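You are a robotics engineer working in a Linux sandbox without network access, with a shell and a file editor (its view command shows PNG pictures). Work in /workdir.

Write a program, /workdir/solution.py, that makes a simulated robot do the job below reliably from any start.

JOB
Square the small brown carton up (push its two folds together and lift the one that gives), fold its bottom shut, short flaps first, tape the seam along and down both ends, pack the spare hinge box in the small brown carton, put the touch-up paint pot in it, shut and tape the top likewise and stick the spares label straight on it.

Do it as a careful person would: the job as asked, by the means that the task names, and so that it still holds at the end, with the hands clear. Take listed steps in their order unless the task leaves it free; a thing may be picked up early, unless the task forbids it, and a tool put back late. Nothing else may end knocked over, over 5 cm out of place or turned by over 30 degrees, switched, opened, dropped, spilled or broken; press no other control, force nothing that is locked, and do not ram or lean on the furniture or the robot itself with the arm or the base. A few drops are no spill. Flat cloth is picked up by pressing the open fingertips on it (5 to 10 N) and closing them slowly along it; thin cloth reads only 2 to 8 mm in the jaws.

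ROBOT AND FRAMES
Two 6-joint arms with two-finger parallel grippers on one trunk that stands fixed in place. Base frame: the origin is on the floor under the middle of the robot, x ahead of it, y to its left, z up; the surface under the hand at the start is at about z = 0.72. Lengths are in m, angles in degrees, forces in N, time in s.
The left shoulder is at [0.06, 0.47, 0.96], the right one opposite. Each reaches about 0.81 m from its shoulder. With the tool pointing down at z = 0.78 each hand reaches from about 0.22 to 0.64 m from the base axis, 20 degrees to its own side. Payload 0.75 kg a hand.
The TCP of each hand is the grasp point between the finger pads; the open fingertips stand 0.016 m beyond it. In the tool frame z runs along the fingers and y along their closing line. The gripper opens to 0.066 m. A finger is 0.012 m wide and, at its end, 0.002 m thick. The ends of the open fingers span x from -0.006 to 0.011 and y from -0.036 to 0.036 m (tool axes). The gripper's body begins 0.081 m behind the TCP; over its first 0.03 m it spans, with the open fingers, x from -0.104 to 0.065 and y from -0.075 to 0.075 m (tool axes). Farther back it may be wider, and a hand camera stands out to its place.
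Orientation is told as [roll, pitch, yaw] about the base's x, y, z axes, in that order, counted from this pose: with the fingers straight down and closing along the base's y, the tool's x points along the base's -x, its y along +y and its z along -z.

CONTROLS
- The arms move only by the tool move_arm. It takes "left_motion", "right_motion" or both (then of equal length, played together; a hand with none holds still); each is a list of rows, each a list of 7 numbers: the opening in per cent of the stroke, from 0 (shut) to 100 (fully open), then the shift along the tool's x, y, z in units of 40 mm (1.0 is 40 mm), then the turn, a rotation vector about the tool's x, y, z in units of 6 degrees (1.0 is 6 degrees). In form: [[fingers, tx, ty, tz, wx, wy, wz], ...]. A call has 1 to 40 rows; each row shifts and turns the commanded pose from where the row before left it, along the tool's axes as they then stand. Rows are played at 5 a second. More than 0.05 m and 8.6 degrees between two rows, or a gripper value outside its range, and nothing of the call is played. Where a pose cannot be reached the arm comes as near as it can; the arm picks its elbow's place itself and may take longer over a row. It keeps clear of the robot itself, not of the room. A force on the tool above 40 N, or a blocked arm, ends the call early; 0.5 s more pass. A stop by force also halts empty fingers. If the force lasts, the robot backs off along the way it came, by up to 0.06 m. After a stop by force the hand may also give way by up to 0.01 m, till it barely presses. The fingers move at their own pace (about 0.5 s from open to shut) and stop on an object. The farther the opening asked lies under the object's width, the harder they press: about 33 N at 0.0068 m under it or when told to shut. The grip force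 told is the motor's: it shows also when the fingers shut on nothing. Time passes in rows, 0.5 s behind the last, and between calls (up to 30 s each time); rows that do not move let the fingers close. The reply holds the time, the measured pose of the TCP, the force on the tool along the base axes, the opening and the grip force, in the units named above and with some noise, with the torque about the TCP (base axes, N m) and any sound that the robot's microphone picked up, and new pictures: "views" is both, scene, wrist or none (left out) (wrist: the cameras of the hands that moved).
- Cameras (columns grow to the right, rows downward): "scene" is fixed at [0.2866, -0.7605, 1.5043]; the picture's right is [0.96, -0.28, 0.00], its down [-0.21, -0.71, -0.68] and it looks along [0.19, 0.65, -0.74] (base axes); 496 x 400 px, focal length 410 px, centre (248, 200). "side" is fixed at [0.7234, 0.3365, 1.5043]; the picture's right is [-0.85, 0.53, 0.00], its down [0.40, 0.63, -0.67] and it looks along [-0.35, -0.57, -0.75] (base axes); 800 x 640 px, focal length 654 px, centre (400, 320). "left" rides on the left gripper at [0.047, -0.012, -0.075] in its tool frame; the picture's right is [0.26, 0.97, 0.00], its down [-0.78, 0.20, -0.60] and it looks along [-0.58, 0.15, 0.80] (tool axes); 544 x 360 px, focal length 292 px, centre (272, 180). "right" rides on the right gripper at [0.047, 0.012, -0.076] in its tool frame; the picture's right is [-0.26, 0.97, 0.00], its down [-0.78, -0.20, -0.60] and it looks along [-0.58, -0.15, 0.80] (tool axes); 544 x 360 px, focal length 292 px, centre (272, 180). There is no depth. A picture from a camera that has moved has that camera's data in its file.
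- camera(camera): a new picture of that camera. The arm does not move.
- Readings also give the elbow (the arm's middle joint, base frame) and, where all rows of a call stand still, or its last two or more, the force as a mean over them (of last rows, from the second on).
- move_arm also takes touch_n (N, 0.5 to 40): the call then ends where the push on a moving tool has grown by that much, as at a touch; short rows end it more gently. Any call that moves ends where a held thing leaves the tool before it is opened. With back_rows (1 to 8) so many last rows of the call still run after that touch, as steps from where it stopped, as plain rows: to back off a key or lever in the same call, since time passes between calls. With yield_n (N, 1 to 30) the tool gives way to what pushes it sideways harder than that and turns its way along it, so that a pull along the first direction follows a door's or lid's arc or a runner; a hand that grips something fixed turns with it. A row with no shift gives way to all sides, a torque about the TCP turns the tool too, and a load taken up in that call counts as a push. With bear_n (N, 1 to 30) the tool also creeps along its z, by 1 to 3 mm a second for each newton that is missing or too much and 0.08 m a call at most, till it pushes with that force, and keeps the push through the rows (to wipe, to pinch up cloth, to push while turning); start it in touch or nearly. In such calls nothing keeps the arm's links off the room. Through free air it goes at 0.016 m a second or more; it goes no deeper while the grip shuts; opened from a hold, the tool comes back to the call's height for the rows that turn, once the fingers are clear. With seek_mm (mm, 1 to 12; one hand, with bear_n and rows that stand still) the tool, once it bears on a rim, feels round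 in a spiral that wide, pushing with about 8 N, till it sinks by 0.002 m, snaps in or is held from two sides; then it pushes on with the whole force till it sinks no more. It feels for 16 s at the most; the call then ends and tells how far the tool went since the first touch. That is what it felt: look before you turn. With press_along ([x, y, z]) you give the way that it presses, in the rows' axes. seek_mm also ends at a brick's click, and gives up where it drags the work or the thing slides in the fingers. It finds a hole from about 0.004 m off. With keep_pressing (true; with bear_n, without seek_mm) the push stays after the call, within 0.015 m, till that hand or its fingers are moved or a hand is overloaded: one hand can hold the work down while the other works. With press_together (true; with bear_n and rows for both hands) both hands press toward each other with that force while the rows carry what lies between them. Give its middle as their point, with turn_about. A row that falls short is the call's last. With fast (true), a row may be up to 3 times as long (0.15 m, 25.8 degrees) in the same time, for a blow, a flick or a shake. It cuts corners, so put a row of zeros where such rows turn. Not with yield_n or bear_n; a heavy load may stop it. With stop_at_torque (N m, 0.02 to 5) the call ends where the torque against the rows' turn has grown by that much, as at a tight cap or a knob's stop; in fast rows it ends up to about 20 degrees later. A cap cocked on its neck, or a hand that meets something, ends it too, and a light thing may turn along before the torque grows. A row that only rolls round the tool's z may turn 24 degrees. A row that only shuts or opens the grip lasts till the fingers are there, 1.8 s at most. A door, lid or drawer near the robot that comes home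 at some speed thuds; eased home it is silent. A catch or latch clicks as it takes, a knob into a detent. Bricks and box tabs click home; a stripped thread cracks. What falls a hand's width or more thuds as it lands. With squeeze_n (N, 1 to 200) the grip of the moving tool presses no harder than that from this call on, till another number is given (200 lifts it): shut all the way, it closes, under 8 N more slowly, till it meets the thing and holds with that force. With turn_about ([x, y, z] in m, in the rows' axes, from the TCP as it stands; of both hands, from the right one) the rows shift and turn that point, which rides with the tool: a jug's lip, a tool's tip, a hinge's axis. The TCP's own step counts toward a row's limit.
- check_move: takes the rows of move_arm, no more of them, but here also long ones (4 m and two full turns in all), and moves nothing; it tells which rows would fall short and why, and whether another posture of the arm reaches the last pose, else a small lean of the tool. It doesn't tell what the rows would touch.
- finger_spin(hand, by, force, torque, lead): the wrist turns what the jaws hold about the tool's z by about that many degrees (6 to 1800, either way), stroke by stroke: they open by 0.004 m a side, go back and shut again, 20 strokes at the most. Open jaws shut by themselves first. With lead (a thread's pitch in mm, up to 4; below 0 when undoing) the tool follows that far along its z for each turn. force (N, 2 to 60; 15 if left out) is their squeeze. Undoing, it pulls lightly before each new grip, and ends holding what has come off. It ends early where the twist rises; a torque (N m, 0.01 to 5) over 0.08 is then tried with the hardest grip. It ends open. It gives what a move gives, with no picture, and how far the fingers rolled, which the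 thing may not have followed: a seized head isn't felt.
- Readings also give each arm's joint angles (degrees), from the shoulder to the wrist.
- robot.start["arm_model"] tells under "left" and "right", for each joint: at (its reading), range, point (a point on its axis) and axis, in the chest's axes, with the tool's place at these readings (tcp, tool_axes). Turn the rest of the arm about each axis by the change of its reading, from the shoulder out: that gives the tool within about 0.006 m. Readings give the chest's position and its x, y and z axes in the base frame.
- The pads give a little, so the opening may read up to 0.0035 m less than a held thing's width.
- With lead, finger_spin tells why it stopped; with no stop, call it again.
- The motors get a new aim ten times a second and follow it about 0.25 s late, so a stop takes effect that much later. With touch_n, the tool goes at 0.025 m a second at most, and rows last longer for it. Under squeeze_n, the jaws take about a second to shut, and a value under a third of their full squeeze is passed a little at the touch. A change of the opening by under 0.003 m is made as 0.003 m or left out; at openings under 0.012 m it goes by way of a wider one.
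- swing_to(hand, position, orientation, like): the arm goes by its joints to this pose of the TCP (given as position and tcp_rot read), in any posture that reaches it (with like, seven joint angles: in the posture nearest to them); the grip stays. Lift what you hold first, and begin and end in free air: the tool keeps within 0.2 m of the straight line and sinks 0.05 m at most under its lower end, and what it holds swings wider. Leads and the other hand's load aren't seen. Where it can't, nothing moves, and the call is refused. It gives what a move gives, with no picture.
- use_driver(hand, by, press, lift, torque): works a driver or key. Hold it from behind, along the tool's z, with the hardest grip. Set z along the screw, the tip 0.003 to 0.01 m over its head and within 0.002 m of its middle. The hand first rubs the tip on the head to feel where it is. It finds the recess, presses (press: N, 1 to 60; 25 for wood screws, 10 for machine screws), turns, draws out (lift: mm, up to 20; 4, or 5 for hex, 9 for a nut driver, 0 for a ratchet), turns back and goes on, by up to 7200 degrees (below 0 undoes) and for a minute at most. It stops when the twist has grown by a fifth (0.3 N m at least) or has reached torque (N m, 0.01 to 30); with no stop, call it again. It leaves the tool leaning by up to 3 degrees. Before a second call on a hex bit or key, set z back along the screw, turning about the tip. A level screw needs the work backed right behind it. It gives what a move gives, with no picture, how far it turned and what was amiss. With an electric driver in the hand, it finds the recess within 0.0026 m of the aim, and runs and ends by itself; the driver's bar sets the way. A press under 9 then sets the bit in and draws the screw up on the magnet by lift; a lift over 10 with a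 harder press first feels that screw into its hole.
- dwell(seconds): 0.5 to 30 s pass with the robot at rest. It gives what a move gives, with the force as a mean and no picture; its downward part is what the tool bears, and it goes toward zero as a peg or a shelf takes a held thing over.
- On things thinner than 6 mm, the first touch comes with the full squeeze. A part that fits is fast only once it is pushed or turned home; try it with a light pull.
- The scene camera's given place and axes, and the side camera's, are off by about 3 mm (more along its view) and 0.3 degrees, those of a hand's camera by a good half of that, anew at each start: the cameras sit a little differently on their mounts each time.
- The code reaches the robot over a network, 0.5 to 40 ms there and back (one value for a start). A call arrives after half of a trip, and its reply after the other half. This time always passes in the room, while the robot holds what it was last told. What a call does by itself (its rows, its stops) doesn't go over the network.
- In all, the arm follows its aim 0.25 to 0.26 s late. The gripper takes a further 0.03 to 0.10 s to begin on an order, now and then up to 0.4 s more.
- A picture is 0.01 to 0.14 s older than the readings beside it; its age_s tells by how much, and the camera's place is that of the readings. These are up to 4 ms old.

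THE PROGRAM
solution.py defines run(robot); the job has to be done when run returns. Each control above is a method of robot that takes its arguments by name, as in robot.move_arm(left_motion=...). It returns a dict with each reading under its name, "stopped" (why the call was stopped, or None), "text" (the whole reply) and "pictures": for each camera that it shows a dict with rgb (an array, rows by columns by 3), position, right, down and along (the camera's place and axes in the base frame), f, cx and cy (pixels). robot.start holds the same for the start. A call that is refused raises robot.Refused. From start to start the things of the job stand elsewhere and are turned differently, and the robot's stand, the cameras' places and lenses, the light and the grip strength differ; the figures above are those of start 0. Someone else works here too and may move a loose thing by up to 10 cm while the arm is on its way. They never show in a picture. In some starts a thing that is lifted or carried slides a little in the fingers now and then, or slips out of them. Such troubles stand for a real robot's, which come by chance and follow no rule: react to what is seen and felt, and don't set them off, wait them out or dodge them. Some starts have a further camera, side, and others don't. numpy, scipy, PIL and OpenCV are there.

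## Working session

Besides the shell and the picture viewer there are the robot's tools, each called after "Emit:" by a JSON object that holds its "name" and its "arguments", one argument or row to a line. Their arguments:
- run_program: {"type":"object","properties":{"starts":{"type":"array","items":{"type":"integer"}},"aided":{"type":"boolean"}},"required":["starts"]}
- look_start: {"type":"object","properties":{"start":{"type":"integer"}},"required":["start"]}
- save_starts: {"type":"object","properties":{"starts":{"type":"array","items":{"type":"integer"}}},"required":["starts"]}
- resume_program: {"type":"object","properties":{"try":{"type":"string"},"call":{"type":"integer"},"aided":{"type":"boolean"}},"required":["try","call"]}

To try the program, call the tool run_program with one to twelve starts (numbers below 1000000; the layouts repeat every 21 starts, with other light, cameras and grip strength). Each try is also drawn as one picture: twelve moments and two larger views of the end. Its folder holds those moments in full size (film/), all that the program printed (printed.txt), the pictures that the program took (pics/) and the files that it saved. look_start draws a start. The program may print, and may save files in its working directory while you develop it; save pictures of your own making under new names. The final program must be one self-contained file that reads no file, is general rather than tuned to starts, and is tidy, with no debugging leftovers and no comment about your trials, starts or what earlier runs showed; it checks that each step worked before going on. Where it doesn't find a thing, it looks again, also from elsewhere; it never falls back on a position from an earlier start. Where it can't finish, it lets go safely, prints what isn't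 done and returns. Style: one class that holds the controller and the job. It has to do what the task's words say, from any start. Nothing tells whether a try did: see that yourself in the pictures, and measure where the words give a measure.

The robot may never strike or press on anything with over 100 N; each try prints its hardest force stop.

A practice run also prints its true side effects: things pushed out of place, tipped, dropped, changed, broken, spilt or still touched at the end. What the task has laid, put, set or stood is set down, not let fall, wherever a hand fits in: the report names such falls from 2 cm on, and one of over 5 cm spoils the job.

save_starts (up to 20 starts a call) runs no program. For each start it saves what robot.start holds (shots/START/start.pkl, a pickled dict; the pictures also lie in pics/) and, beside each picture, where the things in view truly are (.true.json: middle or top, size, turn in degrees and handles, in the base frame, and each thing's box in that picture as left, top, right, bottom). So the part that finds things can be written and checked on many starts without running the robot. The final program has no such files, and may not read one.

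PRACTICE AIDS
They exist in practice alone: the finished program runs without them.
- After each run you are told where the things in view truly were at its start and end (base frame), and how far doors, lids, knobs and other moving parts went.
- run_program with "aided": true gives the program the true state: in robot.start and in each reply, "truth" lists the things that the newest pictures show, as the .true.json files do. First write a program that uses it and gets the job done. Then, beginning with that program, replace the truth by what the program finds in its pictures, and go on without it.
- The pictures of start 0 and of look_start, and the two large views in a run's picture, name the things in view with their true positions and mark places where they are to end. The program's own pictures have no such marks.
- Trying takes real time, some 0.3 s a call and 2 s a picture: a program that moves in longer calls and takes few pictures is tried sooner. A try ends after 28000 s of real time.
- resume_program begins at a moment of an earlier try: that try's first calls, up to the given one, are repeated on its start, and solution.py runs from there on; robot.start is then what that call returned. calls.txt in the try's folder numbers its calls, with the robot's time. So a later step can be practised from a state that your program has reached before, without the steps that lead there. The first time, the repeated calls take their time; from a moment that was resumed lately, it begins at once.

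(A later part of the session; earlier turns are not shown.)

```bash
cd /workdir && ls src dev && wc -l src/* && cat L mk.py dry.py
```

```text
dev:
car.py
dev.py
e1.py
e10.py
e11.py
e12.py
e13.py
e14.py
e15.py
e16.py
e17.py
e18.py
e19.py
e2.py
e20.py
e21.py
e22.py
e23.py
e24.py
e25.py
e26.py
e27.py
e28.py
e29.py
e3.py
e30.py
e31.py
e32.py
e33.py
e34.py
e35.py
e36.py
e37.py
e38.py
e4.py
e5.py
e6.py
e7.py
e8.py
e9.py
flip.py
fold.py
gun.py
label.py
lf.py
lib.py
lib0.py
pack.py
par.py
sf.py
sq.py
tape.py
vis0.py

src:
a_geom.py
b_cam.py
c_body.py
m_ctl.py
  165 src/a_geom.py
   90 src/b_cam.py
   42 src/c_body.py
  331 src/m_ctl.py
  628 total
dev/gun.py dev/car.py dev/fold.py dev/lf.py dev/tape.py dev/flip.py dev/pack.py dev/sf.py dev/label.py
#!/usr/bin/env python3
"""mk.py exp1.py [exp2.py ...] [@try:call]  -> solution.py (dev build)"""
import sys,glob,pickle,base64
src=''.join(open(f).read() for f in sorted(glob.glob('/workdir/src/[a-y]_*.py')))
state=None; files=[]
for a in sys.argv[1:]:
    if a[0]=='@':
        t,n=a[1:].split(':'); d=glob.glob(f'/workdir/runs/{t}*')[0]
        state=base64.b64encode(pickle.load(open(d+'/states.pkl','rb'))[int(n)]).decode(); print(d)
    else: files.append(a)
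out=src+f'\nSTATE={state!r}\n'+open('/workdir/dev/dev.py').read()+''.join(open(f).read() for f in files)
compile(out,'solution.py','exec'); open('/workdir/solution.py','w').write(out)
#!/usr/bin/env python3
"""dry.py [start] : run solution.py against a kinematic stand-in (no physics) to catch reach errors"""
import sys,pickle,base64,os,numpy as np,importlib.util,glob,json
from scipy.spatial.transform import Rotation
sp=importlib.util.spec_from_file_location('sol','/workdir/solution.py'); S=importlib.util.module_from_spec(sp); sp.loader.exec_module(S)
os.chdir('/workdir/tmp')
class R:
    class Refused(Exception): pass
    def __init__(s):
        i=int(sys.argv[1]) if len(sys.argv)>1 else 10
        st=pickle.load(open(f'/workdir/shots/{i}/start.pkl','rb')); s.pics=st['pictures']; s.g={}
        s.q={h:np.delete(np.array(st[h+'_joint angles']),2) for h in S.HANDS}
        T={}
        if getattr(S,'STATE',None):
            d=pickle.loads(base64.b64decode(S.STATE)); s.q={h:d['goal'][h].copy() for h in S.HANDS}; s.cmd=dict(d['command'])
        else:
            s.cmd={h:S.fk(h,s.q[h]) for h in S.HANDS}
            for f in glob.glob(f'/workdir/shots/{i}/pics/*.true.json'):
                for t in json.load(open(f))['things']: T[t['name']]=t
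        s.T=list(T.values()); s.t=0; s.start=s.reply(); s.start['pictures']=s.pics
    def reply(s):
        r=dict(stopped=None,text='time_s: 0',truth=s.T,pictures={},time_s=s.t)
        for h in S.HANDS:
            p,Rm=S.fk(h,s.q[h]); r[h+'_position']=list(p); r[h+'_tcp_rot']=list(Rotation.from_matrix(Rm@S.DOWN).as_euler('xyz',degrees=True))
            r[h+'_joint angles']=list(np.insert(s.q[h],2,0)); r[h+'_opening']=s.g.get(h,.02); r[h+'_wrist_force']=[0,0,0]; r[h+'_torque']=[0,0,0]
        return r
    def move_arm(s,**k):
        for h in S.HANDS:
            for row in k.get(h+'_motion') or []:
                p,Rm=s.cmd[h]; s.cmd[h]=p,Rm=p+Rm@np.array(row[1:4])*.04,Rm@S.rotvec(np.radians(np.array(row[4:])*6))
                c=S.ik_all(h,p,Rm)
                if c: s.q[h]=min(c,key=lambda q:np.abs(q-s.q[h]).sum())+S.SAG[h]
        s.t+=.5+.2*max(len(k.get(h+'_motion') or []) for h in S.HANDS)
        return s.reply()
    def swing_to(s,hand,position,orientation,like):
        s.q[hand]=np.delete(np.array(like),2); s.cmd[hand]=S.fk(hand,s.q[hand]); s.t+=2; print('swing_to',hand,s.q[hand].round()); return s.reply()
    def camera(s,camera): r=s.reply(); r['pictures']={camera:s.pics[camera]}; return r
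    def dwell(s,seconds): return s.reply()
if hasattr(S,'Dev'):
    S.Dev.cal=lambda s:s.survey()
    if os.environ.get('V') is None: S.Dev.rep=S.Dev.state=lambda *a,**k:None
S.run(R())
```

```bash
cd /workdir && cat src/a_geom.py src/b_cam.py src/c_body.py
```

```text
"""Make up, pack, tape and label the small brown carton with two arms."""
import itertools

import cv2
import numpy as np
from scipy import ndimage
from scipy.optimize import least_squares
from scipy.spatial.transform import Rotation

HANDS = ('left', 'right')
X, Y, Z = np.eye(3)
TABLE = 0.72


# ---------------------------------------------------------------- geometry

def vec(*a):
    return np.array(a, float)


def norm(v):
    return float(np.linalg.norm(v))


def unit(v):
    v = np.asarray(v, float)
    return v / np.linalg.norm(v)


def cosd(a):
    return np.cos(np.radians(a))


def sind(a):
    return np.sin(np.radians(a))


def wrap(a, period=360.0):
    return (a + period / 2) % period - period / 2


def heading(v):
    return float(np.degrees(np.arctan2(v[1], v[0])))


def rotvec(v):
    """Rotation matrix of a rotation vector in radians."""
    return cv2.Rodrigues(np.asarray(v, float))[0]


def rot(axis, degrees):
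    return rotvec(axis * (np.radians(degrees) / norm(axis)))


def log_rot(R):
    return Rotation.from_matrix(R).as_rotvec()


def angle_between(Ra, Rb):
    return float(np.degrees(np.arccos(np.clip((np.sum(Ra * Rb) - 1) / 2, -1, 1))))


def frame(z, x=None, y=None):
    """Axes with the given z, and x or y as near to the given direction as can be."""
    z = unit(z)
    if y is None:
        x = unit(np.asarray(x, float) - z * np.dot(x, z))
        return np.column_stack([x, np.cross(z, x), z])
    y = unit(np.asarray(y, float) - z * np.dot(y, z))
    return np.column_stack([np.cross(y, z), y, z])


# -------------------------------------------------------------------- arms

DOWN = np.diag([-1.0, 1.0, -1.0])
SHOULDER = {'left': vec(0.06, 0.47, 0.96), 'right': vec(0.06, -0.47, 0.96)}
JOINT_SIGN = {'left': vec(-1, 1, 1, -1, 1, -1), 'right': vec(1, 1, 1, 1, 1, 1)}
JOINT_LOW = vec(-175, -104, 2, -175, -105, -175)
JOINT_HIGH = vec(175, 70, 178, 175, 126, 175)
UPPER_ARM = vec(0.0595, 0, 0.3)
FOREARM = 0.3
WRIST_TO_TCP = 0.1998
TIP = 0.016
CAMERA_MOUNT = {
    'left': (vec(0.0468, -0.0124, -0.0753), frame([-0.577, 0.153, 0.802], x=[0.256, 0.967, 0])),
    'right': (vec(0.0468, 0.0124, -0.0757), frame([-0.577, -0.153, 0.802], x=[-0.256, 0.967, 0])),
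}


def links(hand, q, error=None):
    """TCP, tool axes, elbow and wrist at the joint readings q.

    error: joint offsets (degrees), shift (mm) and tilt (degrees) of the arm's foot, link lengths (mm).
    """
    shoulder, upper, forearm, R = SHOULDER[hand], UPPER_ARM, FOREARM, np.eye(3)
    if error is not None:
        q = q + error[:6]
        shoulder = shoulder + error[6:9] * 1e-3
        R = rotvec(np.radians([error[9], error[10], 0]))
        upper, forearm = upper + vec(error[11], 0, error[12]) * 1e-3, forearm + error[13] * 1e-3
    q = np.asarray(q, float) * JOINT_SIGN[hand]
    R = R @ rot(Z, q[0]) @ rot(Y, q[1])
    elbow = shoulder + R @ upper
    R = R @ rot(Y, q[2])
    wrist = elbow + R[:, 2] * forearm
    R = R @ rot(Z, q[3]) @ rot(Y, q[4]) @ rot(Z, q[5])
    return wrist + R[:, 2] * WRIST_TO_TCP, R, elbow, wrist


def fk(hand, q, error=None):
    return links(hand, q, error)[:2]


def corrected(hand, q, error, p, R):
    """The true pose of something on the tool that the motors read as (p, R)."""
    (p_read, R_read), (p_true, R_true) = fk(hand, q), fk(hand, q, error)
    turn = R_true @ R_read.T
    return p_true + turn @ (p - p_read), turn @ R


def ik_all(hand, p, R):
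    """Both wrist postures for a pose (elbow up); none where it is out of reach."""
    w = p - R[:, 2] * WRIST_TO_TCP - SHOULDER[hand]
    upper = norm(UPPER_ARM)
    lean = np.degrees(np.arctan2(UPPER_ARM[0], UPPER_ARM[2]))
    c = (w @ w - upper ** 2 - FOREARM ** 2) / (2 * upper * FOREARM)
    if abs(c) > 1:
        return []
    bend = np.degrees(np.arccos(c))
    q1, q3 = heading(w), bend + lean
    q2 = np.degrees(np.arctan2(np.hypot(w[0], w[1]), w[2])
                    - np.arctan2(FOREARM * sind(bend), upper + FOREARM * cosd(bend))) - lean
    M = (rot(Z, q1) @ rot(Y, q2 + q3)).T @ R
    q5 = np.degrees(np.arccos(np.clip(M[2, 2], -1, 1)))
    q4, q6 = heading(M[:, 2]), heading([-M[2, 0], M[2, 1]])
    return [vec(q1, q2, q3, q4, q5, q6) * JOINT_SIGN[hand],
            vec(q1, q2, q3, wrap(q4 + 180), -q5, wrap(q6 + 180)) * JOINT_SIGN[hand]]


def ik(hand, p, R, near, error):
    """The joint readings, in the posture nearest to near, that truly bring the tool to a pose; or None."""
    aim_p, aim_R, q = p, R, near + error[:6]
    for _ in range(3):
        choices = ik_all(hand, aim_p, aim_R)
        if not choices:
            return None
        q = min(choices, key=lambda c: np.abs(c - q).sum())
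        got_p, got_R = fk(hand, q - error[:6], error)
        aim_p, aim_R = aim_p + p - got_p, R @ got_R.T @ aim_R
    return q - error[:6]


def joint_torques(hand, q, force, point):
    """The torques with which the joints exert a force at a point given in the tool's axes."""
    def place(angles):
        p, R = fk(hand, angles)
        return p + R @ point
    here = place(q)
    return np.array([(place(q + e * 0.01) - here) @ force for e in np.eye(6)]) / np.radians(0.01)


def joint_margin(q):
    return min((q - JOINT_LOW).min(), (JOINT_HIGH - q).min())


# ----------------------------------------------------------------- cameras

# Where the open fingers lie in the right hand's picture, in units of the focal length from its centre.
FINGER_SHADOWS = [[(-0.3, -0.19), (-0.26, -0.06), (-0.4, 0.9), (-1.3, 0.9), (-1.3, 0.3)],
                  [(0.27, -0.36), (1.3, -0.3), (1.3, 0.9), (0.85, 0.9), (0.27, -0.2)]]


def project(view, points):
    """Pixel coordinates (pixel centres at whole numbers) of base-frame points."""
    d = (np.asarray(points, float) - view['p']) @ view['R']
    return d[..., :2] / np.maximum(d[..., 2:], 1e-3) * view['f'] + view['c']


def rays(view, pixels):
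    d = (np.asarray(pixels, float) - view['c']) / view['f']
    return np.concatenate([d, np.ones_like(d[..., :1])], -1) @ view['R'].T


def on_level(view, pixels, z):
    """Where the rays through these pixels meet the height z."""
    d = rays(view, pixels)
    return view['p'] + d * (z - view['p'][2]) / np.minimum(d[..., 2:], -1e-3)


def make_view(name, picture, q=None):
    """A picture with its camera's data, the joint readings and the mask of what the fingers leave free."""
    rgb = np.ascontiguousarray(picture['rgb'])
    view = dict(name=name, rgb=rgb, q=q, f=picture['f'], c=vec(picture['cx'], picture['cy']) - 0.5,
                p0=np.array(picture['position'], float), R0=frame(picture['along'], x=picture['right']),
                free=np.ones(rgb.shape[:2], np.uint8))
    view['p'], view['R'] = view['p0'], view['R0']
    if name in HANDS:
        mirror = vec(1 if name == 'right' else -1, 1)
        for shadow in FINGER_SHADOWS:
            cv2.fillPoly(view['free'], [np.int32(np.array(shadow) * mirror * view['f'] + view['c'])], 0)
    return view


def camera_pose(view, error):
    """A camera's true pose, given its mounting error and, for a hand's camera, the arm's errors."""
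    p, R = view['p0'], view['R0']
    if view['q'] is not None:
        p, R = corrected(view['name'], view['q'], error[6:], p, R)
    return p + R @ error[:3] * 1e-3, R @ rotvec(np.radians(error[3:6]))


def features(view):
    if 'features' not in view:
        grey = cv2.cvtColor(view['rgb'], cv2.COLOR_RGB2GRAY)
        grey = cv2.createCLAHE(2.0, (4, 4)).apply(cv2.GaussianBlur(grey, (0, 0), 0.6))
        sift = cv2.SIFT_create(1500, contrastThreshold=0.02, enable_precise_upscale=True)
        points, descriptors = sift.detectAndCompute(grey, view['free'])
        if descriptors is None:
            points, descriptors = [], np.zeros((0, 128), np.float32)
        view['features'] = (np.array([k.pt for k in points]).reshape(-1, 2),
                            np.sqrt(descriptors / (descriptors.sum(1, keepdims=True) + 1e-6)))
    return view['features']


def epipolar_error(a, b, da, db):
    """How far, in pixels, rays da from view a and db from view b miss each other."""
    base = b['p'] - a['p']
    na, nb = np.cross(base, da), np.cross(base, db)
    spread = (np.sum((na @ b['R'][:, :2]) ** 2, -1) / b['f'] ** 2
              + np.sum((nb @ a['R'][:, :2]) ** 2, -1) / a['f'] ** 2)
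    return np.sum(na * db, -1) / np.sqrt(spread + 1e-18)


def match(a, b, gate):
    """Pixel pairs that look alike in two views and lie within gate pixels of each other's epipolar line."""
    (pa, fa), (pb, fb) = features(a), features(b)
    if min(len(pa), len(pb)) < 3:
        return pa[:0], pb[:0]
    distance = np.sqrt(np.maximum(2 - 2 * fa @ fb.T, 0))
    best = distance.argmin(1)
    two = np.partition(distance, 1, axis=1)[:, :2]
    keep = (distance.argmin(0)[best] == np.arange(len(pa))) & (two[:, 0] < 0.85 * two[:, 1]) & (two[:, 0] < 0.5)
    pa, pb = pa[keep], pb[best[keep]]
    keep = np.abs(epipolar_error(a, b, rays(a, pa), rays(b, pb))) < gate
    return pa[keep], pb[keep]


def triangulate(a, b, pa, pb):
    da, db = rays(a, pa), rays(b, pb)
    n = np.cross(da, db)
    base, area = b['p'] - a['p'], np.sum(n * n, -1) + 1e-12
    ta, tb = np.sum(np.cross(base, db) * n, -1) / area, np.sum(np.cross(base, da) * n, -1) / area
    return (a['p'] + da * ta[:, None] + b['p'] + db * tb[:, None]) / 2, np.minimum(ta, tb)




# ------------------------------------------------------------------ clearance

def hand_balls(opening):
    """Balls (x, y, z, radius) in the tool's axes that cover the gripper."""
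    balls = [(0.047, 0, -0.08, 0.028), (-0.07, 0, -0.135, 0.048), (0, 0, -0.15, 0.045), (0, 0, -0.2, 0.05),
             (0, 0, -0.095, 0.035)]
    for side in (1, -1):
        y = side * opening / 2
        balls += [(0, y + side * 0.002, 0.011, 0.006), (0, y + side * 0.007, -0.008, 0.013),
                  (0, y + side * 0.014, -0.04, 0.024), (0, side * 0.05, -0.09, 0.035)]
    return np.array(balls)


def arm_balls(hand, q, error, on_tool):
    p, R, elbow, wrist = links(hand, q, error)
    forearm = [(*(wrist + (elbow - wrist) * k), 0.048) for k in (0.25, 0.5, 0.75, 1.0)]
    return np.vstack([np.column_stack([p + on_tool[:, :3] @ R.T, on_tool[:, 3]]), forearm])


def block(centre, size, yaw=0.0):
    """An obstacle: its middle, its half sizes and its axes."""
    return np.asarray(centre, float), np.asarray(size, float) / 2, rot(Z, yaw)


def gap_to_blocks(balls, blocks):
    gap = 1.0
    for centre, half, R in blocks:
        d = np.abs((balls[:, :3] - centre) @ R) - half
        gap = min(gap, (np.linalg.norm(np.maximum(d, 0), axis=1) + np.minimum(d.max(1), 0) - balls[:, 3]).min())
    return gap


def gap_between(a, b):
    return (np.linalg.norm(a[:, None, :3] - b[None, :, :3], axis=2) - a[:, None, 3] - b[None, :, 3]).min()


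# The table, the robot's plinth, its two arm columns and the mast between them.
FIXTURES = [block((0.5, 0, TABLE - 0.5), (3, 3, 1)), block((-0.025, 0, 0.73), (0.4, 1.3, 0.2)),
            block((0.06, 0.47, 0.9), (0.11, 0.11, 0.2)), block((0.06, -0.47, 0.9), (0.11, 0.11, 0.2)),
            block((-0.21, 0, 1.2), (0.08, 0.08, 0.9))]
```

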